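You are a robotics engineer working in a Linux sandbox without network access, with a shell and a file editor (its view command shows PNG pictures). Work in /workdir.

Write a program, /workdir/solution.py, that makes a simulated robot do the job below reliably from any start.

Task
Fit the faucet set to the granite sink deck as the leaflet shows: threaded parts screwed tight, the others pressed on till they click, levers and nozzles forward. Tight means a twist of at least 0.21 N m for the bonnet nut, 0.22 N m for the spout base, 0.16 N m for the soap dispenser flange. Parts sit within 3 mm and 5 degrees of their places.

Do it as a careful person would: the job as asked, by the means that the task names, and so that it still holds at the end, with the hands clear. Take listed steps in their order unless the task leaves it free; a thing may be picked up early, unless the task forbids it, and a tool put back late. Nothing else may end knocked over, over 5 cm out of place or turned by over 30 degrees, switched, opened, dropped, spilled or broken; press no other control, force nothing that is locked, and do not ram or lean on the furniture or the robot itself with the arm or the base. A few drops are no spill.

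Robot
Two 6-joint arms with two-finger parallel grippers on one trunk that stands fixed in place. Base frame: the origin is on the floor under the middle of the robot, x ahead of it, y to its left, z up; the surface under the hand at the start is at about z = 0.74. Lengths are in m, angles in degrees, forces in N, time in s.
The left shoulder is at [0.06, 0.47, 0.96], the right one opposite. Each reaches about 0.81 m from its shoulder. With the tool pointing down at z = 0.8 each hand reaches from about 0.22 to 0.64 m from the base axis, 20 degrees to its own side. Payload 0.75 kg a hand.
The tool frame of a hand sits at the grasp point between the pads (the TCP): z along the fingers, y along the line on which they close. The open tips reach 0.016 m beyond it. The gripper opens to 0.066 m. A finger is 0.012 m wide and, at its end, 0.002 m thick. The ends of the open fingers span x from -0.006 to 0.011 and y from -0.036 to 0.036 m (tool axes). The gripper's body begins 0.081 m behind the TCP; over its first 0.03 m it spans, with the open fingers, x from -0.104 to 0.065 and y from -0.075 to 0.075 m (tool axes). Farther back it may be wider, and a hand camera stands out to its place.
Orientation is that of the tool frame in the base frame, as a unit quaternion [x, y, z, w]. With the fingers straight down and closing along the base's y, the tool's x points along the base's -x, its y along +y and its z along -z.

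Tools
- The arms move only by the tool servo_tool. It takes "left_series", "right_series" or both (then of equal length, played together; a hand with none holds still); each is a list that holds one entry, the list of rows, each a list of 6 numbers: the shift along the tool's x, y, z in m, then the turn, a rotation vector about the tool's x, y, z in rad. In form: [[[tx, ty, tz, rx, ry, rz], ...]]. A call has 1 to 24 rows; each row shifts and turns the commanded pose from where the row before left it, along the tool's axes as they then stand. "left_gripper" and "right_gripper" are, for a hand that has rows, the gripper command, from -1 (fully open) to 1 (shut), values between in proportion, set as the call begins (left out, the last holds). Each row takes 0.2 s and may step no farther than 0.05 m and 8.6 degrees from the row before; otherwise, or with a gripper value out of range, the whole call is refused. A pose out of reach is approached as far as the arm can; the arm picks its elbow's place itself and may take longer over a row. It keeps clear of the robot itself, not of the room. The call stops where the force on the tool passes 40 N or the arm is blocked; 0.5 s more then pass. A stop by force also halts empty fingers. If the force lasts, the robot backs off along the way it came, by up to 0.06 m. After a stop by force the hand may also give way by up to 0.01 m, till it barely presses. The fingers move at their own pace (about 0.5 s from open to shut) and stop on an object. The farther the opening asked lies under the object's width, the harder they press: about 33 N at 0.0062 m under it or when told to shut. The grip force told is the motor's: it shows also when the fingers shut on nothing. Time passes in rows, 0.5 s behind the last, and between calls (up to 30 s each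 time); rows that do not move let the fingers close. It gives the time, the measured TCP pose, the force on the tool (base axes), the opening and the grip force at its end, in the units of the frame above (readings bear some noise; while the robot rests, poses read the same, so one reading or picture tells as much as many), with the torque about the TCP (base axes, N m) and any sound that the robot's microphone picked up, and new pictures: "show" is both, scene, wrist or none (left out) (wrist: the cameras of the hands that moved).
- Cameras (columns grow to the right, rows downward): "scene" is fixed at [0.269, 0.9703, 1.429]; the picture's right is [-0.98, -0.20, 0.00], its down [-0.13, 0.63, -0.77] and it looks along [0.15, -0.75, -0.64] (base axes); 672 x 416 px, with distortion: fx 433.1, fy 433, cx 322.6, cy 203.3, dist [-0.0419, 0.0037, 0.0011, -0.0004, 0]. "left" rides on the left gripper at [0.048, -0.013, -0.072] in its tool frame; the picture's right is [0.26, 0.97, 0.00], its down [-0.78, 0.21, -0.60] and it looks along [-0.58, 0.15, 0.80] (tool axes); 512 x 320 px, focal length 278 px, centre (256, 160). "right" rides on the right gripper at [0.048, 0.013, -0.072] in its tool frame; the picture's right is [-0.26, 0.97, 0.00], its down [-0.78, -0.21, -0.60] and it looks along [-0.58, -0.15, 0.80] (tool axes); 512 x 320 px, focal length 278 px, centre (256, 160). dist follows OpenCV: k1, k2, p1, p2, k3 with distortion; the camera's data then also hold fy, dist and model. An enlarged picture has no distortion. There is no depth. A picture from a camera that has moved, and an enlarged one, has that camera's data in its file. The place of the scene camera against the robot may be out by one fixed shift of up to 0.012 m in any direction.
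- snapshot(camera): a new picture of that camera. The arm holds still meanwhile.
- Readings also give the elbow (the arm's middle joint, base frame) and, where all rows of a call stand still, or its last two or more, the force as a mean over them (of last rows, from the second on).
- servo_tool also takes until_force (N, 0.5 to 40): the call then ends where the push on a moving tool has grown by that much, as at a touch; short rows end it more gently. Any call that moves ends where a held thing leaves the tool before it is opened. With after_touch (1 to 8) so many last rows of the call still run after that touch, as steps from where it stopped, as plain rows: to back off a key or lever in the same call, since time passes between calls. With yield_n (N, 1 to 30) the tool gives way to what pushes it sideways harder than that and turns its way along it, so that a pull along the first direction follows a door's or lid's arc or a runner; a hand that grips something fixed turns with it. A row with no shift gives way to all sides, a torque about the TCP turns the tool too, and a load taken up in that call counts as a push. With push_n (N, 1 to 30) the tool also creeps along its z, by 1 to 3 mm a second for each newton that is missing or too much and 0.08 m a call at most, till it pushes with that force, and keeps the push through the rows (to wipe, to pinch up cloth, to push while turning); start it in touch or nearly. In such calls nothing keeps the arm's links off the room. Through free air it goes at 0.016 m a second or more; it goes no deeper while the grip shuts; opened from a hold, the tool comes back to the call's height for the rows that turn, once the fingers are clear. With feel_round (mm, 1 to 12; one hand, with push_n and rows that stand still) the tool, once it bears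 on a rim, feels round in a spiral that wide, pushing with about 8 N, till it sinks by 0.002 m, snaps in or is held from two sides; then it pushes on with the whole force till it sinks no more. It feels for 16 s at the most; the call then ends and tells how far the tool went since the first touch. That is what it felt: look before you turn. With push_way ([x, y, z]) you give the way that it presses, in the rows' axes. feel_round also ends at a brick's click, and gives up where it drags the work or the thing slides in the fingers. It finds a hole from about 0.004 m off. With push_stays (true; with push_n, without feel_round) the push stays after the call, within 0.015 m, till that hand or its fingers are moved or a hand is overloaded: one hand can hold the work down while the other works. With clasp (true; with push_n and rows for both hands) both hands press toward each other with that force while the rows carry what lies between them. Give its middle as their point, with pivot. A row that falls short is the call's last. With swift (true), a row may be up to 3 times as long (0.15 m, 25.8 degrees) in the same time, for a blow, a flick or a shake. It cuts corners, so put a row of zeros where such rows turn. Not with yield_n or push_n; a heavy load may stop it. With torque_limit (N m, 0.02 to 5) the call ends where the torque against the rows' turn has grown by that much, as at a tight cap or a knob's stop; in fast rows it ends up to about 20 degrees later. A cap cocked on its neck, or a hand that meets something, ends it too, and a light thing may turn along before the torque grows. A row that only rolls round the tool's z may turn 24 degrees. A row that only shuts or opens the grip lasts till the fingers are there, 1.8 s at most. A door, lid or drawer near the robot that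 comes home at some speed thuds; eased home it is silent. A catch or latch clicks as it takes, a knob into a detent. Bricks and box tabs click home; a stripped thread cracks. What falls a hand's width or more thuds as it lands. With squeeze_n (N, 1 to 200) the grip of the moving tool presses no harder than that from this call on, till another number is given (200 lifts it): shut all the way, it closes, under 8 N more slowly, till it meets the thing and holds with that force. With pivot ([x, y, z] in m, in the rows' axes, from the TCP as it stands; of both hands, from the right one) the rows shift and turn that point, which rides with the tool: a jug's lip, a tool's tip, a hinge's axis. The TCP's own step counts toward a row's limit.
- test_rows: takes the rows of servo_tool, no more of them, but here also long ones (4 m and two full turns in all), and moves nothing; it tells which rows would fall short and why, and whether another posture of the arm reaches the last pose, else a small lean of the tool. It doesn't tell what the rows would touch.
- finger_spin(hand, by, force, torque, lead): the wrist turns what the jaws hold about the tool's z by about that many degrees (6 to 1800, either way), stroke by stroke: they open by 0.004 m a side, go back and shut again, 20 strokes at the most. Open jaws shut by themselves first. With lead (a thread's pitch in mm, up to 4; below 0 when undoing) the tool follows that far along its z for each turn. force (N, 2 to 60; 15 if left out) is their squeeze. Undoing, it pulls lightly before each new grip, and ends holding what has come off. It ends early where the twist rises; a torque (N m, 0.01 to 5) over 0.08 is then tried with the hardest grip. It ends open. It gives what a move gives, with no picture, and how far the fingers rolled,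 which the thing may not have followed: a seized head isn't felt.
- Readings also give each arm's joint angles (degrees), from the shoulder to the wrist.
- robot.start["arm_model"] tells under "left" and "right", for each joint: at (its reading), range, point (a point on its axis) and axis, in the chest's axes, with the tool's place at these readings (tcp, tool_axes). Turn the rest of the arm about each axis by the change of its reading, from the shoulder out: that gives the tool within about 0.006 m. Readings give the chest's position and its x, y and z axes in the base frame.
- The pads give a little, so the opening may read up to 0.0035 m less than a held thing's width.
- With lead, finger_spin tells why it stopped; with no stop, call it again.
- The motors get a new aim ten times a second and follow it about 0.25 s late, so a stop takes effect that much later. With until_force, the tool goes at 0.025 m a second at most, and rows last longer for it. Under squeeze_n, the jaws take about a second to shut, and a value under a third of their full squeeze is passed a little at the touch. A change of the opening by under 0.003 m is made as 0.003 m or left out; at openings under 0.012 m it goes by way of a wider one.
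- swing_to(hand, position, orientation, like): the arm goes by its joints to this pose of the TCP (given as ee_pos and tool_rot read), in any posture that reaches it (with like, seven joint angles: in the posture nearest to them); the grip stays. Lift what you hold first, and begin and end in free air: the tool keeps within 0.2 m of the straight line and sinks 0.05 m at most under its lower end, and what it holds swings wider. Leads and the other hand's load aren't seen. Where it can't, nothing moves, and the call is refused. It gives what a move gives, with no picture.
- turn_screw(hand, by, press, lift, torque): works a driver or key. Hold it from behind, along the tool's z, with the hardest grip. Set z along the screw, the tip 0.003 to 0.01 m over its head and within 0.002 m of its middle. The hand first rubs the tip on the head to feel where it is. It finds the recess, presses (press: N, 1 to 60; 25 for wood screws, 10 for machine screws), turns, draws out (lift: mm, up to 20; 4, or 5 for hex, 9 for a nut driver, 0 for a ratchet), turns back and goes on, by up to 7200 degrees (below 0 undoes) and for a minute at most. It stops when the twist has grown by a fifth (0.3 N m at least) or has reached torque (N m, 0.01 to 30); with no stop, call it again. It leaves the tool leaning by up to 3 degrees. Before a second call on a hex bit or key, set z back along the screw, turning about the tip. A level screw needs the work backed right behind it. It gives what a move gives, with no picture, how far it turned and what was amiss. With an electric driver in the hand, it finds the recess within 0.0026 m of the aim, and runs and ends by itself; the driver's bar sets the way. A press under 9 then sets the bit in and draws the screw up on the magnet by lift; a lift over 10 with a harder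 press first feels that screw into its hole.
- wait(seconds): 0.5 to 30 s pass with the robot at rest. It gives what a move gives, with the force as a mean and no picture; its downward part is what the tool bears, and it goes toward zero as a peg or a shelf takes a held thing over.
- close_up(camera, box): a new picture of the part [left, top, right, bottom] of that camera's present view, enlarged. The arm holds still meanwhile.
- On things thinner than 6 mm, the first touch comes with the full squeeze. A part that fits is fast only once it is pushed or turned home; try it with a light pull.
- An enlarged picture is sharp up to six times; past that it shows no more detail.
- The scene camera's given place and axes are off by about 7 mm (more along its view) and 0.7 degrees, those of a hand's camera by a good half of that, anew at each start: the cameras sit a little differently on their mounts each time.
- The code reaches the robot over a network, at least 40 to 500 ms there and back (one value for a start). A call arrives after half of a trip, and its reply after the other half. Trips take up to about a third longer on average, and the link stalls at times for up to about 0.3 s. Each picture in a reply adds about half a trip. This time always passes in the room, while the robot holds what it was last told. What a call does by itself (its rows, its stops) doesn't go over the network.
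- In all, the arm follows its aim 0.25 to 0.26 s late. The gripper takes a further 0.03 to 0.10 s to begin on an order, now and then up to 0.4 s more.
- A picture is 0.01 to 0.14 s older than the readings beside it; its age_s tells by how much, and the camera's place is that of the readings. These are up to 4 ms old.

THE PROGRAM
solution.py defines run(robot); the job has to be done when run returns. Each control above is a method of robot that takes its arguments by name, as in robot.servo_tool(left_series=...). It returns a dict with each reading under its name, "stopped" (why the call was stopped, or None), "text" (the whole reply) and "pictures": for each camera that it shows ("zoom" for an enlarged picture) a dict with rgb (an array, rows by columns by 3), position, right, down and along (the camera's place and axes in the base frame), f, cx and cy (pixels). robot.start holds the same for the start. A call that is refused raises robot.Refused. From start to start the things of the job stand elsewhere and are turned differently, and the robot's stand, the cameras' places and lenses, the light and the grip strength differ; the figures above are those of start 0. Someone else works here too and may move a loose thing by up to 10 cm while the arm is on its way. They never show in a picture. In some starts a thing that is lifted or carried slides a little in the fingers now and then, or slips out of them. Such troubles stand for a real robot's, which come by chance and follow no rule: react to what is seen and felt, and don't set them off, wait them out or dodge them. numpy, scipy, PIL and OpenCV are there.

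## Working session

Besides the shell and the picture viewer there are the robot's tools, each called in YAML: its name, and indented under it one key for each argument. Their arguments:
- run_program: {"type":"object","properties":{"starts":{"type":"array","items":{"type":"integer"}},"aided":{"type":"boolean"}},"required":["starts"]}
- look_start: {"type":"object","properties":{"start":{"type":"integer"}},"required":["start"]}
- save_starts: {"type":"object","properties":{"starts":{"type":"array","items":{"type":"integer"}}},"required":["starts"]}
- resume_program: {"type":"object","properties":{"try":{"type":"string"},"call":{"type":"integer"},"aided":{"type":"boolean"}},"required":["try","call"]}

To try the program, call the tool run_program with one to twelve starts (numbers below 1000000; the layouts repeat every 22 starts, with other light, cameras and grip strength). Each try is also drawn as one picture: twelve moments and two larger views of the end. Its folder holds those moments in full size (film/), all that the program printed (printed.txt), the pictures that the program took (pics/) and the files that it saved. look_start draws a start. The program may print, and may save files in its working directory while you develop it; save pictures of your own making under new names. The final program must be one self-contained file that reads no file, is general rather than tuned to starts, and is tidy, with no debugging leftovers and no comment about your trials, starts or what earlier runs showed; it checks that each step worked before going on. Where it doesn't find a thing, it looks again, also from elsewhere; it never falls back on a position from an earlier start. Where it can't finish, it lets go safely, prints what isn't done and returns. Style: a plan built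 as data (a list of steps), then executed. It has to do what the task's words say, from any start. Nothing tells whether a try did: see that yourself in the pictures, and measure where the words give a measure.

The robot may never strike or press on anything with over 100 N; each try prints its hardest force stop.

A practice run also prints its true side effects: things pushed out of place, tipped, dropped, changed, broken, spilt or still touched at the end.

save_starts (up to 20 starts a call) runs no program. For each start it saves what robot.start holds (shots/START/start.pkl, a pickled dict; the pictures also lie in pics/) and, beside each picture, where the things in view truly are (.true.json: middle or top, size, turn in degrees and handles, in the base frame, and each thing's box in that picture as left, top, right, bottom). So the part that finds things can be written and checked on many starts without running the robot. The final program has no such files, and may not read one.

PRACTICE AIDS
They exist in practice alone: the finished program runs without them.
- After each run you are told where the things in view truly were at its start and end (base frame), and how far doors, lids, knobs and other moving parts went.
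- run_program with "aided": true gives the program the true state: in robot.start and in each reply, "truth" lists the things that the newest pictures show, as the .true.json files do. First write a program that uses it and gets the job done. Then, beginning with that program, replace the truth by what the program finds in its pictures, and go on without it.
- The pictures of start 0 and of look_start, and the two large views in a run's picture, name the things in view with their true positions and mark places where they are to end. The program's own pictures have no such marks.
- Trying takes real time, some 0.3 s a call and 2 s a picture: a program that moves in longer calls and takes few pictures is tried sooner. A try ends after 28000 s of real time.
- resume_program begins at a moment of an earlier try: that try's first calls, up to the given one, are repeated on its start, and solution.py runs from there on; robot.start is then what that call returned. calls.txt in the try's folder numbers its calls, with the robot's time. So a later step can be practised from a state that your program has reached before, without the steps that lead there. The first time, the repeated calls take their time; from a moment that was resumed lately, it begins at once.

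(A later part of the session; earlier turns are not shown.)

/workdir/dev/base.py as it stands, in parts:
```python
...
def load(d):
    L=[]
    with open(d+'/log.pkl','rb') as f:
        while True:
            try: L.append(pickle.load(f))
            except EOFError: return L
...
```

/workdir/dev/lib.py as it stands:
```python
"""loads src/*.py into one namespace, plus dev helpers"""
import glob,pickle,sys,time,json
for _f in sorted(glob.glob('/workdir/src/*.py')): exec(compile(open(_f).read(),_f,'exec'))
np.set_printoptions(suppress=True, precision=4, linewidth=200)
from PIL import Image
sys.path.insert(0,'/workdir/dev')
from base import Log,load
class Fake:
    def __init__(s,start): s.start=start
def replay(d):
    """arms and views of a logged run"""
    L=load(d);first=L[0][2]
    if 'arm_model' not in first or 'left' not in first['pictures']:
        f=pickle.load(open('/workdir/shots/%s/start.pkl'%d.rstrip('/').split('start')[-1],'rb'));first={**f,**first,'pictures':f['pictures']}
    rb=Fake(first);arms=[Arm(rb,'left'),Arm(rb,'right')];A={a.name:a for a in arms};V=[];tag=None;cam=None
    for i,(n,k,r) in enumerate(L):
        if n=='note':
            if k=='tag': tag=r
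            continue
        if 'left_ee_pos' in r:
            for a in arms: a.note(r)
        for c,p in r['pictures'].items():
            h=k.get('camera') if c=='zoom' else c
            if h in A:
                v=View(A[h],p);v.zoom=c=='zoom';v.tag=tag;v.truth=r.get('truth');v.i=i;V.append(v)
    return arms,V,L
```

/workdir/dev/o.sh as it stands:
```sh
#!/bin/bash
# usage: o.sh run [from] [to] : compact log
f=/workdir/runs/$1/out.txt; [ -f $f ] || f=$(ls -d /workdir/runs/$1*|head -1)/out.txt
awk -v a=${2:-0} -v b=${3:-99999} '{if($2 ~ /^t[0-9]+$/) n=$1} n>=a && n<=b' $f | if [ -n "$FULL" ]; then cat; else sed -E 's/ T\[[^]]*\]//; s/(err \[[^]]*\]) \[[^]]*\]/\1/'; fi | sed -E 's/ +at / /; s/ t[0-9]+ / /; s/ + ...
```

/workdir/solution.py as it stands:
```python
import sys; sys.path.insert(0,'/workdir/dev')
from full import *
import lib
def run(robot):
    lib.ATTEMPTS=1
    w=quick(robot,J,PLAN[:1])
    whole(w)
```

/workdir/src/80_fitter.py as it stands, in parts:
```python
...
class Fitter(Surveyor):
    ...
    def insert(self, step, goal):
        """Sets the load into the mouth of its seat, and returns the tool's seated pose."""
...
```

run_program:
  starts: [3,7,10,16,14,0]
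  aided: true

```text
start 3: the program ran to its end; ended at 44 s after 22 calls; force stops 0; side effects: none; picture: runs/035_start3/film.png
truly, at the start (base frame, m): granite sink deck middle [0.536, 0.183, 0.791], turned -83.0 degrees; red faucet cartridge middle [0.562, -0.131, 0.796], turned -88.0 degrees; handle escutcheon middle [0.334, 0.518, 0.758], turned -167.0 degrees; blue faucet cartridge middle [0.565, -0.187, 0.796], turned -88.0 degrees; handle escutcheon middle [0.315, 0.044, 0.758], turned -87.0 degrees; spout gasket middle [0.447, -0.164, 0.787], turned -88.0 degrees; soap pump middle [0.309, -0.066, 0.748], turned -19.0 degrees; side sprayer middle [0.499, 0.662, 0.754], turned -30.0 degrees; bonnet nut middle [0.397, 0.304, 0.748], turned 96.0 degrees; hot lever handle middle [0.361, 0.678, 0.756], turned 46.0 degrees; red index button middle [0.506, -0.134, 0.779], turned -88.0 degrees; bonnet nut middle [0.415, 0.39, 0.748], turned -52.0 degrees; cold lever handle middle [0.383, 0.14, 0.756], turned 31.0 degrees; blue index button middle [0.509, -0.19, 0.779], turned -88.0 degrees; spout base middle [0.303, 0.206, 0.76], turned -89.0 degrees; gooseneck spout middle [0.547, 0.519, 0.848], turned -88.0 degrees
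truly, at the end (base frame, m): granite sink deck middle [0.536, 0.183, 0.791], turned -83.0 degrees; red faucet cartridge middle [0.562, -0.131, 0.796], turned -88.0 degrees; handle escutcheon middle [0.334, 0.518, 0.758], turned -167.0 degrees; blue faucet cartridge middle [0.565, -0.187, 0.796], turned -88.0 degrees; handle escutcheon middle [0.315, 0.044, 0.758], turned -87.0 degrees; spout gasket middle [0.448, -0.161, 0.787], turned -85.0 degrees; soap pump middle [0.309, -0.066, 0.748], turned -19.0 degrees; side sprayer middle [0.499, 0.662, 0.754], turned -30.0 degrees; bonnet nut middle [0.397, 0.304, 0.748], turned 96.0 degrees; hot lever handle middle [0.361, 0.678, 0.756], turned 46.0 degrees; red index button middle [0.506, -0.134, 0.779], turned -88.0 degrees; bonnet nut middle [0.415, 0.39, 0.748], turned -52.0 degrees; cold lever handle middle [0.383, 0.14, 0.756], turned 31.0 degrees; blue index button middle [0.509, -0.19, 0.779], turned -88.0 degrees; spout base middle [0.303, 0.206, 0.76], turned -89.0 degrees; gooseneck spout middle [0.547, 0.519, 0.848], turned -88.0 degrees
gasket: the gasket lies badly in the fingers

start 7: the program ran to its end; ended at 70 s after 44 calls; force stops 0; side effects: none; picture: runs/035_start7/film.png
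truly, at the start (base frame, m): granite sink deck middle [0.598, -0.07, 0.791], turned -92.0 degrees; red faucet cartridge middle [0.537, -0.352, 0.796], turned -90.0 degrees; handle escutcheon middle [0.383, 0.26, 0.758], turned 81.0 degrees; blue faucet cartridge middle [0.537, -0.408, 0.796], turned -90.0 degrees; handle escutcheon middle [0.392, -0.275, 0.758], turned 164.0 degrees; spout gasket middle [0.42, -0.38, 0.787], turned -90.0 degrees; soap pump middle [0.589, -0.492, 0.748], turned 167.0 degrees; side sprayer middle [0.358, 0.375, 0.754], turned -3.0 degrees; bonnet nut middle [0.338, 0.187, 0.748], turned -24.0 degrees; hot lever handle middle [0.471, 0.449, 0.756], turned -169.0 degrees; red index button middle [0.481, -0.352, 0.779], turned -90.0 degrees; bonnet nut middle [0.37, -0.111, 0.748], turned -99.0 degrees; cold lever handle middle [0.459, -0.131, 0.756], turned -10.0 degrees; blue index button middle [0.481, -0.408, 0.779], turned -90.0 degrees; spout base middle [0.365, 0.107, 0.76], turned 90.0 degrees; gooseneck spout middle [0.597, 0.267, 0.848], turned -83.0 degrees
truly, at the end (base frame, m): granite sink deck middle [0.598, -0.07, 0.791], turned -92.0 degrees; red faucet cartridge middle [0.531, -0.352, 0.796], turned -89.0 degrees; handle escutcheon middle [0.383, 0.26, 0.758], turned 81.0 degrees; blue faucet cartridge middle [0.531, -0.407, 0.796], turned -88.0 degrees; handle escutcheon middle [0.392, -0.275, 0.758], turned 164.0 degrees; spout gasket middle [0.598, -0.03, 0.809], turned -156.0 degrees; soap pump middle [0.589, -0.492, 0.748], turned 167.0 degrees; side sprayer middle [0.358, 0.375, 0.754], turned -3.0 degrees; bonnet nut middle [0.338, 0.187, 0.748], turned -24.0 degrees; hot lever handle middle [0.471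, 0.449, 0.756], turned -169.0 degrees; red index button middle [0.475, -0.352, 0.779], turned -90.0 degrees; bonnet nut middle [0.37, -0.111, 0.748], turned -99.0 degrees; cold lever handle middle [0.459, -0.131, 0.756], turned -10.0 degrees; blue index button middle [0.476, -0.408, 0.779], turned -90.0 degrees; spout base middle [0.365, 0.107, 0.76], turned 90.0 degrees; gooseneck spout middle [0.597, 0.267, 0.848], turned -83.0 degrees
gasket fitted at the spout stud

start 10: the program ran to its end; ended at 107 s after 56 calls; force stops 0; side effects: none; picture: runs/035_start10/film.png
truly, at the start (base frame, m): granite sink deck middle [0.585, 0.101, 0.791], turned -89.0 degrees; red faucet cartridge middle [0.522, -0.2, 0.796], turned -85.0 degrees; handle escutcheon middle [0.34, 0.389, 0.758], turned 26.0 degrees; blue faucet cartridge middle [0.526, -0.256, 0.796], turned -85.0 degrees; handle escutcheon middle [0.315, -0.157, 0.758], turned -154.0 degrees; spout gasket middle [0.407, -0.237, 0.787], turned -85.0 degrees; soap pump middle [0.7, -0.18, 0.748], turned 118.0 degrees; side sprayer middle [0.425, 0.561, 0.754], turned -31.0 degrees; bonnet nut middle [0.365, 0.304, 0.748], turned 144.0 degrees; hot lever handle middle [0.439, 0.284, 0.756], turned -19.0 degrees; red index button middle [0.466, -0.204, 0.779], turned -85.0 degrees; bonnet nut middle [0.344, -0.04, 0.748], turned -113.0 degrees; cold lever handle middle [0.459, -0.057, 0.756], turned -5.0 degrees; blue index button middle [0.47, -0.26, 0.779], turned -85.0 degrees; spout base middle [0.353, 0.193, 0.76], turned -42.0 degrees; gooseneck spout middle [0.568, 0.441, 0.848], turned -91.0 degrees
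truly, at the end (base frame, m): granite sink deck middle [0.585, 0.101, 0.791], turned -89.0 degrees; red faucet cartridge middle [0.522, -0.2, 0.796], turned -85.0 degrees; handle escutcheon middle [0.34, 0.389, 0.758], turned 26.0 degrees; blue faucet cartridge middle [0.526, -0.256, 0.796], turned -85.0 degrees; spout gasket middle [0.585, 0.14, 0.809], turned 131.0 degrees; soap pump middle [0.7, -0.18, 0.748], turned 118.0 degrees; side sprayer middle [0.425, 0.561, 0.754], turned -31.0 degrees; bonnet nut middle [0.365, 0.304, 0.748], turned 144.0 degrees; hot lever handle middle [0.439, 0.284, 0.756], turned -19.0 degrees; red index button middle [0.466, -0.204, 0.779], turned -85.0 degrees; cold lever handle middle [0.459, -0.057, 0.756], turned -5.0 degrees; blue index button middle [0.47, -0.26, 0.779], turned -85.0 degrees; spout base middle [0.353, 0.193, 0.76], turned -42.0 degrees; gooseneck spout middle [0.568, 0.441, 0.848], turned -91.0 degrees; soap dispenser flange middle [0.317, -0.297, 0.752], turned -53.0 degrees; soap pump head middle [0.448, 0.078, 0.751], turned 118.0 degrees
gasket fitted at the spout stud

start 16: the program ran to its end; ended at 89 s after 48 calls; force stops 0; side effects: none; picture: runs/035_start16/film.png
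truly, at the start (base frame, m): granite sink deck middle [0.487, 0.016, 0.791], turned -89.0 degrees; red faucet cartridge middle [0.487, -0.302, 0.796], turned -90.0 degrees; handle escutcheon middle [0.287, 0.011, 0.758], turned 23.0 degrees; blue faucet cartridge middle [0.487, -0.358, 0.796], turned -90.0 degrees; handle escutcheon middle [0.281, -0.194, 0.758], turned 108.0 degrees; spout gasket middle [0.37, -0.33, 0.787], turned -90.0 degrees; soap pump middle [0.63, -0.364, 0.748], turned -179.0 degrees; side sprayer middle [0.372, 0.442, 0.754], turned 2.0 degrees; bonnet nut middle [0.269, 0.252, 0.748], turned -175.0 degrees; hot lever handle middle [0.359, 0.263, 0.756], turned -28.0 degrees; red index button middle [0.431, -0.302, 0.779], turned -90.0 degrees; bonnet nut middle [0.289, -0.126, 0.748], turned 89.0 degrees; cold lever handle middle [0.286, -0.378, 0.756], turned 2.0 degrees; blue index button middle [0.431, -0.358, 0.779], turned -90.0 degrees; spout base middle [0.272, 0.105, 0.76], turned -90.0 degrees; gooseneck spout middle [0.539, 0.382, 0.848], turned -89.0 degrees
truly, at the end (base frame, m): granite sink deck middle [0.487, 0.016, 0.791], turned -89.0 degrees; red faucet cartridge middle [0.487, -0.302, 0.796], turned -90.0 degrees; blue faucet cartridge middle [0.487, -0.358, 0.796], turned -90.0 degrees; handle escutcheon middle [0.281, -0.194, 0.758], turned 108.0 degrees; spout gasket middle [0.486, 0.056, 0.827], turned -18.0 degrees; soap pump middle [0.63, -0.364, 0.748], turned -179.0 degrees; side sprayer middle [0.372, 0.442, 0.754], turned 2.0 degrees; bonnet nut middle [0.269, 0.252, 0.748], turned -175.0 degrees; hot lever handle middle [0.359, 0.263, 0.756], turned -28.0 degrees; red index button middle [0.431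, -0.302, 0.779], turned -90.0 degrees; bonnet nut middle [0.289, -0.126, 0.748], turned 89.0 degrees; cold lever handle middle [0.286, -0.378, 0.756], turned 2.0 degrees; blue index button middle [0.431, -0.358, 0.779], turned -90.0 degrees; spout base middle [0.272, 0.105, 0.76], turned -90.0 degrees; gooseneck spout middle [0.539, 0.382, 0.848], turned -89.0 degrees; soap dispenser flange middle [0.608, -0.164, 0.752], turned -58.0 degrees
gasket: the gasket is not on its station

start 14: the program ran to its end; ended at 77 s after 48 calls; force stops 0; side effects: none; picture: runs/035_start14/film.png
truly, at the start (base frame, m): granite sink deck middle [0.528, 0.037, 0.791], turned -92.0 degrees; red faucet cartridge middle [0.487, -0.302, 0.796], turned -90.0 degrees; handle escutcheon middle [0.454, 0.517, 0.758], turned -165.0 degrees; blue faucet cartridge middle [0.487, -0.358, 0.796], turned -90.0 degrees; handle escutcheon middle [0.3, -0.195, 0.758], turned 137.0 degrees; spout gasket middle [0.37, -0.33, 0.787], turned -90.0 degrees; soap pump middle [0.492, -0.442, 0.748], turned -90.0 degrees; side sprayer middle [0.269, 0.297, 0.754], turned -136.0 degrees; bonnet nut middle [0.381, 0.406, 0.748], turned -87.0 degrees; hot lever handle middle [0.348, 0.244, 0.756], turned 6.0 degrees; red index button middle [0.431, -0.302, 0.779], turned -90.0 degrees; bonnet nut middle [0.291, -0.08, 0.748], turned -8.0 degrees; cold lever handle middle [0.406, -0.186, 0.756], turned 55.0 degrees; blue index button middle [0.431, -0.358, 0.779], turned -90.0 degrees; gooseneck spout middle [0.578, 0.4, 0.848], turned -83.0 degrees; soap dispenser flange middle [0.284, -0.298, 0.752], turned -58.0 degrees
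truly, at the end (base frame, m): granite sink deck middle [0.528, 0.037, 0.791], turned -92.0 degrees; red faucet cartridge middle [0.487, -0.302, 0.796], turned -90.0 degrees; handle escutcheon middle [0.454, 0.517, 0.758], turned -165.0 degrees; blue faucet cartridge middle [0.487, -0.358, 0.796], turned -90.0 degrees; handle escutcheon middle [0.3, -0.195, 0.758], turned 137.0 degrees; spout gasket middle [0.528, 0.076, 0.828], turned -157.0 degrees; soap pump middle [0.492, -0.442, 0.748], turned -90.0 degrees; side sprayer middle [0.269, 0.297, 0.754], turned -136.0 degrees; bonnet nut middle [0.381, 0.406, 0.748], turned -87.0 degrees; hot lever handle middle [0.348, 0.244, 0.756], turned 6.0 degrees; red index button middle [0.431, -0.302, 0.779], turned -90.0 degrees; bonnet nut middle [0.291, -0.08, 0.748], turned -8.0 degrees; cold lever handle middle [0.406, -0.186, 0.756], turned 55.0 degrees; blue index button middle [0.431, -0.358, 0.779], turned -90.0 degrees; spout base middle [0.304, 0.08, 0.76], turned -172.0 degrees; gooseneck spout middle [0.578, 0.4, 0.848], turned -83.0 degrees
gasket: the gasket is not on its station

start 0: the program ran to its end; ended at 92 s after 49 calls; force stops 0; side effects: none; picture: runs/035_start0/film.png
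truly, at the start (base frame, m): granite sink deck middle [0.615, 0.182, 0.791], turned 91.0 degrees; red faucet cartridge middle [0.498, -0.139, 0.796], turned -86.0 degrees; handle escutcheon middle [0.33, 0.446, 0.758], turned -55.0 degrees; blue faucet cartridge middle [0.502, -0.195, 0.796], turned -86.0 degrees; handle escutcheon middle [0.309, -0.009, 0.758], turned 180.0 degrees; spout gasket middle [0.383, -0.174, 0.787], turned -86.0 degrees; soap pump middle [0.468, -0.317, 0.748], turned 33.0 degrees; side sprayer middle [0.343, 0.552, 0.754], turned 39.0 degrees; bonnet nut middle [0.482, 0.012, 0.748], turned 140.0 degrees; hot lever handle middle [0.409, 0.396, 0.756], turned 167.0 degrees; red index button middle [0.442, -0.143, 0.779], turned -86.0 degrees; bonnet nut middle [0.378, 0.0, 0.748], turned -85.0 degrees; cold lever handle middle [0.455, 0.124, 0.756], turned 143.0 degrees; blue index button middle [0.446, -0.199, 0.779], turned -86.0 degrees; spout base middle [0.368, 0.254, 0.76], turned 39.0 degrees; gooseneck spout middle [0.585, 0.524, 0.848], turned -88.0 degrees
truly, at the end (base frame, m): granite sink deck middle [0.615, 0.182, 0.791], turned 91.0 degrees; red faucet cartridge middle [0.494, -0.139, 0.796], turned -86.0 degrees; handle escutcheon middle [0.33, 0.446, 0.758], turned -55.0 degrees; blue faucet cartridge middle [0.498, -0.195, 0.796], turned -86.0 degrees; handle escutcheon middle [0.309, -0.009, 0.758], turned 180.0 degrees; spout gasket middle [0.617, 0.141, 0.83], turned 6.0 degrees; soap pump middle [0.468, -0.317, 0.748], turned 33.0 degrees; side sprayer middle [0.343, 0.552, 0.754], turned 39.0 degrees; bonnet nut middle [0.482, 0.012, 0.748], turned 140.0 degrees; hot lever handle middle [0.409, 0.396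, 0.756], turned 167.0 degrees; red index button middle [0.439, -0.143, 0.779], turned -86.0 degrees; bonnet nut middle [0.378, 0.0, 0.748], turned -85.0 degrees; cold lever handle middle [0.455, 0.124, 0.756], turned 143.0 degrees; blue index button middle [0.442, -0.199, 0.779], turned -86.0 degrees; spout base middle [0.368, 0.254, 0.76], turned 39.0 degrees; gooseneck spout middle [0.585, 0.524, 0.848], turned -88.0 degrees
gasket: the gasket is not on its station
```

```bash
cd /workdir; for n in 3 7 10 16 14 0; do echo "== $n"; cat runs/035_start$n/steps.txt; done; dev/o.sh 035_start16 14 48; ls runs/035_start16
```

```text
== 3
STEP 0 gasket #6 t14
  grab #7 r cost 8 grip gasket -2/9.0 tilt 10 at [451 -168 789] > [354 -8]
  TROUBLE #14 Failed('the gasket lies badly in the fingers') < fit mount lift measure_hold
LEFT ['gasket'] #22 t 44 cpu 7 real 55 MB 208
== 7
STEP 0 gasket #6 t14
  grab #7 r cost 2 grip gasket -2/9.0 tilt 15 at [419 -377 787]
  hook #32 lean 6 at [-1.1 -0.2 18.6]
  check #42 h -0.2 turn 0.0 | true foot 0 tilt 0
LEFT [] #44 t 70 cpu 7 real 113 MB 196
== 10
STEP 0 gasket #6 t15
  grab #7 r cost 8 grip gasket -2/9.0 tilt 10 at [408 -240 786] > [324 16]
  grab #23 l cost 4 grip gasket 0/9.0 tilt 5 at [323 15 740]
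  hook #48 lean 2 at [0.6 0.5 14.4]
  check #55 h 0.0 turn 0.0 | true foot 0 tilt 0
LEFT [] #56 t 107 cpu 10 real 149 MB 200
== 16
STEP 0 gasket #6 t15
  grab #7 r cost 2 grip gasket -2/9.0 tilt 10 at [374 -329 790]
  hook #32 lean 17 at [-0.3 -0.2 19.1]
  TROUBLE #43 Lost('the gasket is not on its station') < fit finish check check inspect
LEFT ['gasket'] #48 t 89 cpu 7 real 131 MB 192
== 14
STEP 0 gasket #6 t14
  grab #7 r cost 3 grip gasket -2/9.0 tilt 25 at [377 -325 785]
  hook #32 lean 0 at [-0.6 2.6 24.0]
  TROUBLE #43 Lost('the gasket is not on its station') < fit finish check check inspect
LEFT ['gasket'] #48 t 76 cpu 7 real 111 MB 199
== 0
STEP 0 gasket #6 t15
  grab #9 l cost 4 grip gasket -2/9.0 tilt 40 at [381 -172 789]
  hook #34 lean 3 at [4.0 -0.4 25.2]
  TROUBLE #44 Lost('the gasket is not on its station') < fit finish check check inspect
LEFT ['gasket'] #49 t 92 cpu 7 real 122 MB 196
15 r n15 [468.3 33.4 871.6] err [1.3 1.0 0.2] F[2 2 3] gap 50.5
   fit gasket 1.2 score 0.76 moved [0.5 0.0 0.4] turned [-0.2 -0.5 0.0] -> [5.2 -0.6 16.5]
   fit gasket 3.5 score 0.75 moved [0.5 0.0 0.5] turned [-0.2 -0.7 0.1] -> [5.2 -0.6 16.6]
   fit deck+ 2 score 0.48 moved [-0.1 -0.4 -1.2] turned [-0.1 -0.1 -0.0] -> [1.6 -1.7 -2.1]
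18 r n7 [482.5 52.2 873.4] err [-0.3 0.2 0.1] F[-11 -14 -1] gap 50.5
19 r n4 [484.0 53.2 866.6] err [1.3 1.2 1.3] F[2 2 3] gap 50.5
20 r n3 [482.8 51.8 858.0] err [0.0 -0.2 -1.3] F[4 4 2] gap 50.5
21 r n3 [483.0 52.3 857.0] err [0.3 0.3 2.1] F[3 4 3] gap 50.5
22 r n3 [482.5 51.6 850.0] err [-0.3 -0.4 -1.4] F[1 -0 2] gap 50.5
23 r n5 [486.7 57.8 850.1] err [-1.0 -0.4 -0.7] F[-13 -16 -0] gap 51.5
   fit gasket 1.2 score 0.66 moved [0.6 0.2 -1.3] turned [-0.0 5.1 0.0] -> [5.9 -0.4 15.2]
   fit gasket 3.5 score 0.76 moved [0.8 0.3 -1.8] turned [0.0 6.1 0.3] -> [6.2 -0.3 14.6]
25 r n3 [487.3 58.5 848.1] err [-0.8 -0.0 -0.2] F[-13 -17 0] gap 51.5
   fit gasket 1.2 score 0.40 moved [-0.2 -0.3 -1.0] turned [0.4 1.0 -0.2] -> [6.0 -0.6 13.6]
   fit gasket 3.5 score 0.76 moved [0.3 -0.3 -0.1] turned [-0.8 10.7 0.4] -> [6.7 -0.6 14.4]
27 r n3 [488.2 58.4 845.0] err [-0.2 -0.5 -0.9] F[-12 -15 1] gap 51.5
   fit gasket 1.2 score 0.33 moved [-1.3 0.2 -1.6] turned [-0.6 -0.2 0.3] -> [5.4 -0.4 12.9]
   fit gasket 3.5 score 0.65 moved [0.2 0.4 -0.1] turned [-1.0 12.2 1.2] -> [7.2 -0.1 14.2]
29 r n4 [488.1 58.4 843.1] err [1.0 1.0 -0.2] F[15 18 -3] gap 51.2
   fit gasket 1.2 score 0.42 moved [1.5 0.1 -0.2] turned [-0.4 3.3 0.2] -> [8.8 -0.0 13.9]
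   fit gasket 3.5 score 0.54 moved [0.4 -0.1 -0.7] turned [-0.5 7.4 0.7] -> [7.8 -0.2 13.4]
31 r n4 [487.1 57.3 843.4] err [1.2 1.5 2.6] F[15 19 -3] gap 51.2
   fit gasket 1.2 score 0.52 moved [-0.7 -0.2 0.5] turned [-0.1 0.5 0.1] -> [7.1 -0.4 13.9]
   fit gasket 3.5 score 0.54 moved [-0.7 -0.3 0.5] turned [-0.0 0.5 0.1] -> [7.1 -0.5 13.9]
  hook #32 lean 17 [-0.3 -0.2 19.1]
33 r n3 [486.3 56.0 839.0] err [0.4 0.1 -1.4] F[7 8 5] gap 51.2 push 2
34 r n4 [485.4 54.2 833.4] err [-0.5 -1.6 -2.6] F[-2 -3 4] gap 51.0 push 3
35 r n4 [484.0 53.7 827.8] err [-1.9 -2.2 -2.6] F[8 9 2] gap 50.0 stopped in row 1 (right hand): the held thing left the tool; the commanded pose is now the measured one
36 r n3 [484.2 54.0 827.8] err [0.2 0.4 1.0] F[9 11 1] gap 50.0
37 r n2 [484.2 54.3 827.8] err [0.1 0.7 1.0] F[9 11 0] gap 66.0
39 r n6 [477.2 46.7 852.4] err [0.4 1.4 2.5] F[11 14 -2] gap 66.0
40 r n3 [468.5 35.9 881.6] err [0.9 2.4 1.6] F[10 12 -1] gap 66.0
   fit deck+ 2 score 0.54 moved [-0.1 0.4 0.2] turned [0.0 -0.0 0.0] -> [0.2 1.0 0.0]
   fit gasket 0.4 score 0.08 moved [-0.1 -0.1 -1.1] turned [0.1 -0.1 -0.0] -> [487.9 57.7 807.9]
42 r n6 [462.2 -0.1 889.0] err [-0.7 -0.3 0.1] F[-13 -13 -1] gap 66.0
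   fit deck+ 2 score 0.51 moved [0.0 -0.0 0.2] turned [0.1 0.0 0.1] -> [-0.1 0.3 0.3]
   fit gasket 0.4 score 0.08 moved [0.1 -0.1 -1.4] turned [0.0 -0.1 0.0] -> [488.1 57.7 807.8]
  TROUBLE #43 Lost('the gasket is not on its station') < fit finish check check inspect
45 r n2 [462.7 0.0 889.3] err [-0.2 -0.1 0.4] F[-11 -10 -1] gap 66.0
46 r n6 [463.0 -7.9 913.0] err [-0.7 -0.5 0.3] F[-2 -2 -5] gap 66.0
47 r n2 [494.4 -67.5 951.4] err [274.4 482.5 -168.6] F[13 12 1] gap 66.0
48 r n24 [221.4 -549.7 1120.6] err [1.4 0.3 0.6] F[5 -1 4] gap 66.0
LEFT ['gasket'] #48 t 89 cpu 7 real 131 MB 192
calls.txt
film
film.png
log.pkl
out.txt
pics
printed.txt
sheet00.jpg
snap_0_6.pkl
solution.py
steps.txt
```

View /workdir/runs/035_start16/sheet00.jpg

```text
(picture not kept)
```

View /workdir/runs/035_start14/sheet00.jpg

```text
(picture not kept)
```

```bash
cd /workdir; for n in 14 0 7 10; do echo == $n; W=150 dev/o.sh 035_start$n $([ $n = 10 ] && echo 38 || echo 22) $([ $n = 10 ] && echo 52 || echo 38) | grep -v 'gasket 1.2'; done
```

```text
== 14
22 r n3 [521.3 74.3 846.0] err [-0.1 -0.8 -1.7] F[-1 -2 2] gap 50.4
23 r n5 [526.3 81.4 847.8] err [-1.3 1.2 0.6] F[-11 -14 1] gap 51.5
   fit gasket 3.5 score 0.81 moved [0.3 0.5 -2.0] turned [-0.3 9.3 0.5] -> [7.2 0.3 14.6]
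25 r n3 [526.8 82.2 846.4] err [-1.2 1.8 1.7] F[-10 -12 1] gap 51.5
   fit gasket 3.5 score 0.79 moved [0.5 -0.1 0.3] turned [-0.6 9.1 0.9] -> [7.9 0.2 14.8]
27 r n3 [527.4 83.2 845.7] err [-1.0 2.4 3.6] F[-10 -12 3] gap 51.5
   fit gasket 3.5 score 0.78 moved [-0.2 -0.2 -0.6] turned [-0.1 2.7 0.2] -> [7.6 -0.1 14.4]
29 r n4 [527.0 82.7 845.4] err [0.1 3.2 5.7] F[13 16 -1] gap 51.5
   fit gasket 3.5 score 0.77 moved [-0.4 0.1 0.0] turned [0.0 0.1 -0.1] -> [7.2 -0.1 14.6]
31 r n4 [525.6 81.3 844.4] err [0.3 3.0 7.3] F[13 16 -1] gap 51.5
   fit gasket 3.5 score 0.77 moved [-0.4 0.1 -0.1] turned [0.9 0.2 -1.7] -> [6.8 -0.0 14.4]
  hook #32 lean 0 [-0.6 2.6 24.0]
33 r n4 [525.1 78.0 834.0] err [-0.2 -0.3 -7.5] F[-3 -5 3] gap 51.5 push 3
34 r n6 [524.2 77.1 823.8] err [-1.0 -1.1 -7.1] F[5 6 0] gap 50.1 stopped in row 5 (right hand): the held thing left the tool; the commanded pose is n
35 r n3 [524.4 78.4 825.4] err [0.1 1.3 2.5] F[-7 -10 1] gap 50.1
36 r n2 [523.9 80.5 826.9] err [-0.3 3.4 4.1] F[-0 -1 0] gap 66.1
38 r n6 [511.2 69.0 843.2] err [0.8 -0.5 -1.6] F[11 14 -3] gap 66.1
== 0
22 l n4 [597.7 142.0 859.4] err [-0.3 1.5 0.9] F[-0 -0 2] gap 50.2
23 l n3 [597.3 142.6 851.6] err [-0.8 2.1 -2.5] F[-7 7 3] gap 50.2
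24 l n3 [598.0 141.5 849.2] err [-0.1 1.0 -1.4] F[-7 7 3] gap 50.2
25 l n5 [605.6 139.2 853.8] err [0.1 -4.2 3.7] F[-8 7 3] gap 50.2
   fit gasket 3.5 score 0.84 moved [-0.0 -0.0 0.4] turned [-0.1 3.6 0.3] -> [8.9 -0.4 16.4]
27 l n3 [606.7 139.9 850.5] err [0.7 -3.7 2.9] F[-8 7 3] gap 50.2
   fit gasket 3.5 score 0.79 moved [-0.9 0.0 0.9] turned [-0.0 20.9 -0.0] -> [8.4 -0.3 16.9]
29 l n3 [607.2 139.9 849.0] err [0.8 -3.9 4.0] F[-6 5 4] gap 50.0
   fit gasket 3.5 score 0.71 moved [0.1 0.4 3.6] turned [-0.8 0.9 2.4] -> [8.5 0.1 20.5]
31 l n4 [607.5 140.1 847.4] err [3.0 -2.9 4.8] F[1 -1 3] gap 50.2
   fit gasket 3.5 score 0.81 moved [-2.1 0.3 -1.8] turned [-0.8 -0.8 2.8] -> [7.3 0.6 16.3]
33 l n4 [604.9 140.5 841.3] err [2.2 -1.8 1.3] F[1 -0 3] gap 50.2
   fit gasket 3.5 score 0.89 moved [-6.5 -0.2 -4.0] turned [0.7 -4.8 -2.0] -> [0.5 0.3 13.0]
  hook #34 lean 3 [4.0 -0.4 25.2]
35 l n3 [602.1 141.3 835.9] err [-0.6 -1.0 -2.4] F[2 -1 3] gap 50.2 push 1
36 l n4 [601.2 140.6 828.2] err [-1.5 -1.7 -4.7] F[1 -1 2] gap 50.0 push 2
37 l n3 [603.5 139.1 826.7] err [0.8 -3.2 -0.5] F[-7 8 5] gap 50.0
38 l n2 [603.5 138.8 827.0] err [0.8 -3.5 -0.2] F[-2 2 1] gap 66.1
== 7
22 r n3 [588.9 -28.5 853.1] err [1.1 0.7 2.2] F[3 2 3] gap 48.7
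23 r n5 [593.4 -25.0 849.1] err [-0.6 -0.8 -1.3] F[-15 -12 0] gap 49.6
   fit gasket 3.5 score 0.81 moved [1.1 0.5 -2.3] turned [0.7 2.0 0.6] -> [7.7 -1.0 13.6]
25 r n3 [593.7 -24.7 848.1] err [-0.6 -0.8 0.2] F[-16 -13 2] gap 49.6
   fit gasket 3.5 score 0.81 moved [0.1 -0.2 -0.7] turned [-0.2 3.8 -0.1] -> [7.8 -1.2 13.2]
27 r n3 [594.4 -24.2 845.4] err [-0.3 -0.6 0.0] F[-18 -14 2] gap 49.6
   fit gasket 3.5 score 0.82 moved [0.1 0.5 -0.3] turned [-0.9 9.0 1.2] -> [8.0 -0.8 13.1]
29 r n4 [593.2 -25.7 841.8] err [0.0 -0.8 -1.1] F[15 13 -2] gap 49.6
   fit gasket 3.5 score 0.71 moved [0.1 0.4 -0.2] turned [0.2 0.3 0.4] -> [8.1 -0.4 12.8]
31 r n4 [592.9 -26.1 842.1] err [1.3 -0.0 1.7] F[21 17 -4] gap 49.6
   fit gasket 3.5 score 0.70 moved [-0.2 0.2 0.1] turned [-0.0 0.9 0.3] -> [7.9 -0.2 12.9]
  hook #32 lean 6 [-1.1 -0.2 18.6]
33 r n3 [593.0 -26.1 841.5] err [1.3 -0.0 2.4] F[9 7 4] gap 49.6 push 1
34 r n3 [592.6 -26.0 840.1] err [1.0 0.1 1.6] F[11 8 5] gap 49.3 push 4
35 r n3 [592.2 -26.5 837.5] err [0.6 -0.4 0.4] F[5 4 8] gap 49.3 push 8
36 r n3 [591.9 -26.8 834.5] err [0.3 -0.7 -0.0] F[4 2 10] gap 49.3 push 10
37 r n4 [592.0 -26.7 830.6] err [0.4 -0.6 -0.9] F[11 8 9] gap 49.3 push 10
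38 r n3 [591.8 -26.7 829.0] err [0.2 -0.6 -0.6] F[-3 -2 2] gap 49.3
== 10
38 l n3 [580.8 138.4 850.5] err [0.1 0.9 -0.5] F[-0 0 3] gap 50.3
39 l n5 [587.8 136.1 849.9] err [-0.8 -0.8 -0.6] F[-11 8 -0] gap 51.0
   fit gasket 3.5 score 0.77 moved [1.8 -0.2 -1.6] turned [0.6 10.3 -0.4] -> [7.6 0.4 17.3]
41 l n3 [589.1 136.2 848.0] err [-0.1 -0.7 0.0] F[-11 8 1] gap 50.8
   fit gasket 3.5 score 0.80 moved [0.3 0.0 -0.1] turned [1.0 12.5 -0.7] -> [8.2 0.4 17.0]
43 l n3 [589.0 136.2 846.0] err [-0.6 -0.7 0.5] F[-8 6 1] gap 50.8
   fit gasket 3.5 score 0.80 moved [0.1 -0.0 -0.2] turned [0.2 1.4 -0.1] -> [8.3 0.4 16.8]
45 l n4 [588.0 137.6 842.9] err [0.3 0.6 -0.1] F[11 -9 -2] gap 50.7
   fit gasket 3.5 score 0.79 moved [0.1 0.2 -0.8] turned [0.4 5.4 -0.2] -> [8.5 0.6 16.0]
47 l n4 [586.6 137.8 841.0] err [0.9 0.7 0.5] F[13 -9 -2] gap 50.2
   fit gasket 3.5 score 0.72 moved [-1.4 -0.2 3.6] turned [-1.9 -7.1 1.9] -> [6.9 0.5 19.7]
  hook #48 lean 2 [0.6 0.5 14.4]
49 l n3 [584.7 137.1 839.0] err [-0.9 -0.0 1.0] F[-6 5 -0] gap 50.2 stopped in row 1 (left hand): the held thing left the tool; the commanded pose is 
50 l n3 [586.4 137.4 839.8] err [1.7 0.2 1.8] F[3 -1 -0] gap 50.2
51 l n2 [585.9 137.4 840.2] err [1.2 0.2 2.2] F[-7 5 -1] gap 66.0
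```

```bash
cd /workdir; for n in 3 7 0 16 10; do echo == $n; W=150 dev/o.sh 035_start$n 7 $([ $n = 0 ] && echo 16 || echo 14) | grep -v 'gasket 1.2'; done; python3 - <<'EOF'
import sys;sys.path.insert(0,'dev')
from base import load
from PIL import Image
import numpy as np
for n in (3,7,0,16,10,14):
    L=load(f'runs/035_start{n}');print(n,[(i,round(r['left_finger_gap']*1e3,1),round(r['right_finger_gap']*1e3,1),r['left_grip_force'],r['right_grip_force']) for i,(a,k,r) in enumerate(L) if a=='servo_tool' and i in(12,13,15,16,22,28)])
a=[np.array(Image.open(f'runs/035_start{n}/sheet00.jpg'))[:243] for n in (3,7,0)]
Image.fromarray(np.vstack(a)).save('tmp/a.png')
EOF
cat tmp/simC.txt
```

```text
== 3
7 r n21 [452.3 -169.2 833.2] err [-0.5 -1.2 0.8] F[-6 -5 1] gap 66.1
   fit gasket 3.5 score 0.83 moved [0.4 -0.0 0.5] turned [-0.0 -0.0 0.0] -> [450.8 -167.7 787.2]
  grab #7 r cost 8 grip gasket -2/9.0 tilt 10 [451 -168 789] > [354 -8]
8 r n3 [448.7 -167.6 829.1] err [-0.2 -0.1 1.6] F[2 1 3] gap 66.1
9 r n4 [448.9 -167.4 818.9] err [-1.6 0.3 0.2] F[-1 -1 3] gap 66.1
10 r n4 [450.7 -167.6 808.1] err [-1.5 0.3 -0.7] F[-1 -1 2] gap 66.1
11 r n4 [451.6 -169.7 801.8] err [-1.7 -1.6 -1.1] F[-5 -4 2] gap 66.1
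12 r n2 [453.4 -168.6 801.7] err [0.2 -0.5 -1.1] F[-2 -1 2] gap 50.4
13 r n8 [454.2 -167.5 852.6] err [1.0 0.6 1.8] F[-0 0 -4] gap 49.8
   fit gasket 3.5 score 0.10 moved [5.1 0.1 -3.9] turned [0.1 -14.5 0.4] -> [9.9 0.1 10.0]
  TROUBLE #14 Failed('the gasket lies badly in the fingers') < fit mount lift measure_hold
== 7
7 r n18 [420.0 -390.3 832.4] err [0.2 -0.0 1.1] F[2 -0 3] gap 66.1
   fit gasket 3.5 score 0.75 moved [0.8 0.6 0.6] turned [0.0 -0.0 -0.1] -> [419.3 -376.9 785.9]
  grab #7 r cost 2 grip gasket -2/9.0 tilt 15 [419 -377 787]
8 r n3 [419.2 -381.6 825.7] err [-0.5 -0.3 -0.3] F[2 -1 3] gap 66.1
9 r n4 [419.5 -378.7 817.5] err [0.0 0.2 0.2] F[2 -0 3] gap 66.1
10 r n4 [419.4 -376.4 808.3] err [0.2 -0.0 0.6] F[3 -0 3] gap 66.1
11 r n4 [419.6 -375.7 801.5] err [0.5 -0.9 -0.4] F[2 -1 3] gap 66.1
12 r n2 [420.4 -375.2 801.4] err [1.3 -0.4 -0.5] F[3 -0 3] gap 49.3
13 r n8 [417.1 -375.2 848.7] err [-2.1 -0.4 -1.2] F[-1 -0 -6] gap 48.7
   fit gasket 3.5 score 0.73 moved [1.3 -1.0 1.0] turned [-0.5 -2.4 -1.0] -> [6.8 -1.0 15.5]
== 0
7 r n3 [220.3 -551.1 1119.6] err [0.3 -1.1 -0.4] F[-0 -0 3] gap 66.1
8 l n8 [401.9 480.6 1100.4] err [27.4 634.1 266.6] F[-5 0 -3] gap 66.1
9 l n24 [372.5 -154.4 835.4] err [-2.0 -0.9 1.5] F[-6 10 2] gap 66.1
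   fit gasket 3.5 score 0.76 moved [0.1 -0.7 -0.8] turned [-0.0 -0.0 -0.0] -> [381.0 -172.1 787.3]
  grab #9 l cost 4 grip gasket -2/9.0 tilt 40 [381 -172 789]
10 l n3 [373.1 -154.5 824.7] err [-1.1 -1.4 2.6] F[1 -2 3] gap 66.1
11 l n4 [374.3 -158.9 817.2] err [-1.8 -0.3 1.9] F[-6 11 2] gap 66.1
12 l n4 [378.6 -165.8 808.4] err [0.3 -1.2 0.8] F[-7 13 2] gap 66.1
13 l n4 [380.1 -168.2 804.1] err [0.4 0.1 1.0] F[-7 14 2] gap 66.1
14 l n2 [383.2 -167.1 804.5] err [3.6 1.2 1.5] F[-6 13 2] gap 50.2
15 l n9 [379.4 -168.0 847.9] err [-0.2 0.3 -3.1] F[1 -0 -5] gap 50.2
   fit gasket 3.5 score 0.82 moved [0.0 -0.8 1.0] turned [0.2 -0.7 0.2] -> [8.2 -0.8 16.7]
== 16
7 r n14 [376.1 -329.7 832.6] err [0.1 -0.0 -0.3] F[2 1 3] gap 66.0
   fit gasket 3.5 score 0.82 moved [0.0 0.1 0.8] turned [-0.0 -0.0 -0.0] -> [373.8 -328.5 788.1]
  grab #7 r cost 2 grip gasket -2/9.0 tilt 10 [374 -329 790]
8 r n3 [372.3 -327.3 828.1] err [0.2 0.5 -0.2] F[2 1 3] gap 66.0
9 r n4 [373.2 -326.9 818.4] err [-0.3 1.6 -1.0] F[1 1 3] gap 66.0
10 r n4 [374.9 -328.8 810.8] err [-0.2 0.4 1.1] F[1 1 3] gap 66.0
11 r n4 [376.2 -330.0 804.2] err [0.2 -0.4 0.5] F[1 2 3] gap 66.0
12 r n2 [376.5 -329.8 803.8] err [0.5 -0.2 0.1] F[2 2 4] gap 50.5
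13 r n9 [375.0 -331.9 851.0] err [-1.0 -2.3 -0.7] F[-1 -0 -6] gap 50.5
   fit gasket 3.5 score 0.76 moved [-1.1 -0.7 1.4] turned [-0.2 -2.1 -0.2] -> [4.6 -0.7 16.4]
== 10
7 r n18 [409.9 -241.8 829.7] err [-0.5 -1.2 -0.1] F[-5 -4 1] gap 66.0
   fit gasket 3.5 score 0.81 moved [0.4 -0.2 0.1] turned [-0.0 0.0 -0.9] -> [408.5 -240.0 784.3]
  grab #7 r cost 8 grip gasket -2/9.0 tilt 10 [408 -240 786] > [324 16]
8 r n3 [407.9 -239.3 825.3] err [1.2 0.0 0.8] F[2 1 3] gap 66.0
9 r n4 [408.1 -238.9 815.8] err [-0.2 1.0 0.2] F[2 1 3] gap 66.0
10 r n4 [409.9 -240.3 806.5] err [0.0 0.2 0.7] F[2 2 3] gap 66.0
11 r n4 [411.4 -241.2 799.4] err [0.6 -0.3 -0.5] F[2 1 3] gap 66.0
12 r n2 [411.3 -241.6 798.6] err [0.5 -0.6 -1.3] F[-1 -0 3] gap 50.4
13 r n9 [411.0 -242.6 846.5] err [0.2 -1.7 -1.4] F[-1 -1 -5] gap 50.3
   fit gasket 3.5 score 0.80 moved [-0.8 -0.1 1.6] turned [-0.6 -1.9 0.1] -> [4.8 -0.0 15.2]
14 r n21 [324.2 19.3 783.3] err [0.7 0.8 -0.2] F[2 3 2] gap 50.3
3 [(12, 66.1, 50.4, 0.1, 0.1), (13, 66.1, 49.8, 0.0, 0.1), (16, 66.1, 49.8, 0.1, 0.0), (22, 66.1, 65.8, 0.1, 0.1)]
7 [(12, 66.1, 49.3, 0.1, 3.1), (13, 66.1, 48.7, 0.0, 1.8), (15, 66.1, 48.7, 0.0, 1.8), (22, 66.1, 48.7, 0.1, 1.7)]
0 [(12, 66.1, 66.1, 0.1, 0.1), (13, 66.1, 66.1, 0.1, 0.1), (15, 50.2, 66.1, 0.7, 0.1), (22, 50.2, 66.1, 0.3, 0.1)]
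16 [(12, 66.0, 50.5, 0.0, 1.4), (13, 66.0, 50.5, 0.0, 0.8), (15, 66.0, 50.5, 0.1, 1.7), (22, 66.0, 50.5, 0.0, 1.3)]
10 [(12, 66.0, 50.4, 0.1, 1.8), (13, 66.0, 50.3, 0.0, 1.5), (15, 66.0, 50.3, 0.0, 1.3), (16, 66.0, 50.3, 0.2, 0.7), (22, 66.0, 66.0, 0.0, 0.0), (28, 50.3, 66.0, 0.5, 0.1)]
14 [(12, 66.1, 50.7, 0.2, 2.1), (13, 66.1, 50.4, 0.0, 0.9), (15, 66.1, 50.4, 0.0, 1.5), (22, 66.1, 50.4, 0.1, 1.0)]

== 2 red cartridge: r4> l0 2s; spout base: l1 (str90) 1s; nut: r1 (str85) 1s; cold lever: r2 (top30) 4s; blue button: r1 (top30) 1s; red button: r4> l1 3s; cap: [air gap body]l0 (DRAG -1 [-24 -2] 9 True) l2 3s; cover: [cap]l1 (DRAG -1 [24 2] 0 True) l1 3s; pump: r5 (vis0.4) 7s; sprayer: l14> r10 r1 56s; spout: l3 (GLIDE) 6s; 502 calls 107 s

== 3 gasket: r8> l4 4s; blue cartridge: r4> l0 2s; red cartridge: r4> l0 2s; blue button: r4> l1 2s; red button: r4> l1 3s; cover: l4 (vis0.3) 1s; flange: r2 (str85) 1s; pump: r5 (vis0.0) 10s; pump head: l5> r1 (top30) 4s; sprayer: l13> l10 l14 l14 r8 l7 l3 39s; 570 calls 90 s

== 4 gasket: r8> l4 4s; blue cartridge: r3> l0 2s; red cartridge: r3> l0 2s; blue button: r4> l1 2s; red button: r4> l1 3s; cap: [holder]l3> [cover]l4> [soap stud]r1 (DRAG 1 [-34 3] -12 True) [soap stud]r1 (DRAG 1 [-14 3] -17 True) l3 7s; cover: [soap stud]r1 (DRAG 1 [47 -7] -0 True) l4 (vis0.5) 4s; flange: r2 (str95) 1s; pump: r4 (vis0.4) (look0.6) 2s; pump head: l4 (top25) 4s; sprayer: l13 l16 r8 l8 l3 27s; spout: l5 (GLIDE) 7s; 588 calls 79 s

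== 5 cap: [air gap body]l1 (DRAG -1 [-34 -3] 12 True) l2 3s; cover: r7> l4 8s; pump: r4 (vis0.0) (look0.6) 2s; pump head: [holder]r0 (DRAG 1 [-14 -2] 7 True) l10> r1 10s; 
```

View /workdir/tmp/a.png

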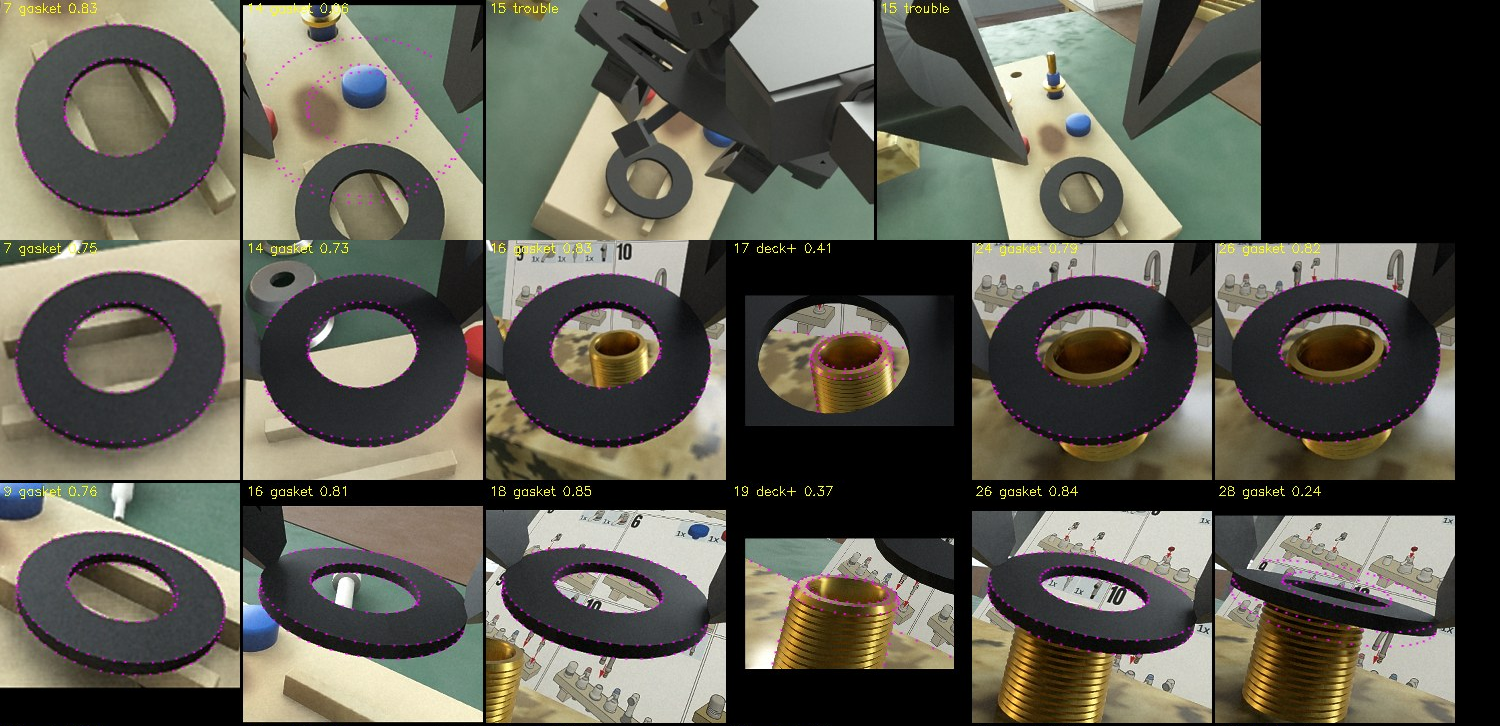

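```bash
cd /workdir; grep -l -i gasket runs/0[12]*/solution.py; python3 - <<'EOF'
import sys;sys.path.insert(0,'dev')
from base import load
import glob
for d in sorted(glob.glob('runs/01[2-9]_start1')):
    try: L=load(d)
    except Exception as e: print(d,e);continue
    row=[];last=None
    for i,(a,k,r) in enumerate(L):
        if a=='servo_tool':
            for h in('left','right'):
                g=k.get(h+'_gripper')
                if g is not None and 38<r[h+'_finger_gap']*1e3<56 and (g,k.get('squeeze_n'))!=last:
                    row.append((i,round((1-g)*33,1),k.get('squeeze_n'),round(r[h+'_finger_gap']*1e3,1),r[h+'_grip_force']))
                if g is not None: last=(g,k.get('squeeze_n'))
    print(d,row[:12])
EOF
```

```text
runs/016_start1/solution.py
runs/017_start1/solution.py
runs/018_start1/solution.py
runs/012_start1 []
runs/013_start1 []
runs/014_start1 []
runs/015_start1 []
runs/016_start1 []
runs/017_start1 []
runs/018_start1 [(8, 50.0, None, 50.3, 0.8), (24, 50.0, None, 50.3, 0.2), (180, 48.0, None, 48.3, 0.0)]
runs/019_start1 [(4, 48.0, None, 48.3, 0.1), (12, 48.0, None, 48.3, 0.2), (19, 48.0, None, 48.3, 0.1), (26, 48.0, None, 48.3, 0.0), (34, 48.0, None, 48.3, 0.2), (41, 48.0, None, 48.3, 0.1), (48, 48.0, None, 48.3, 0.1), (56, 48.0, None, 48.3, 0.0), (63, 48.0, None, 48.3, 0.0)]
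```

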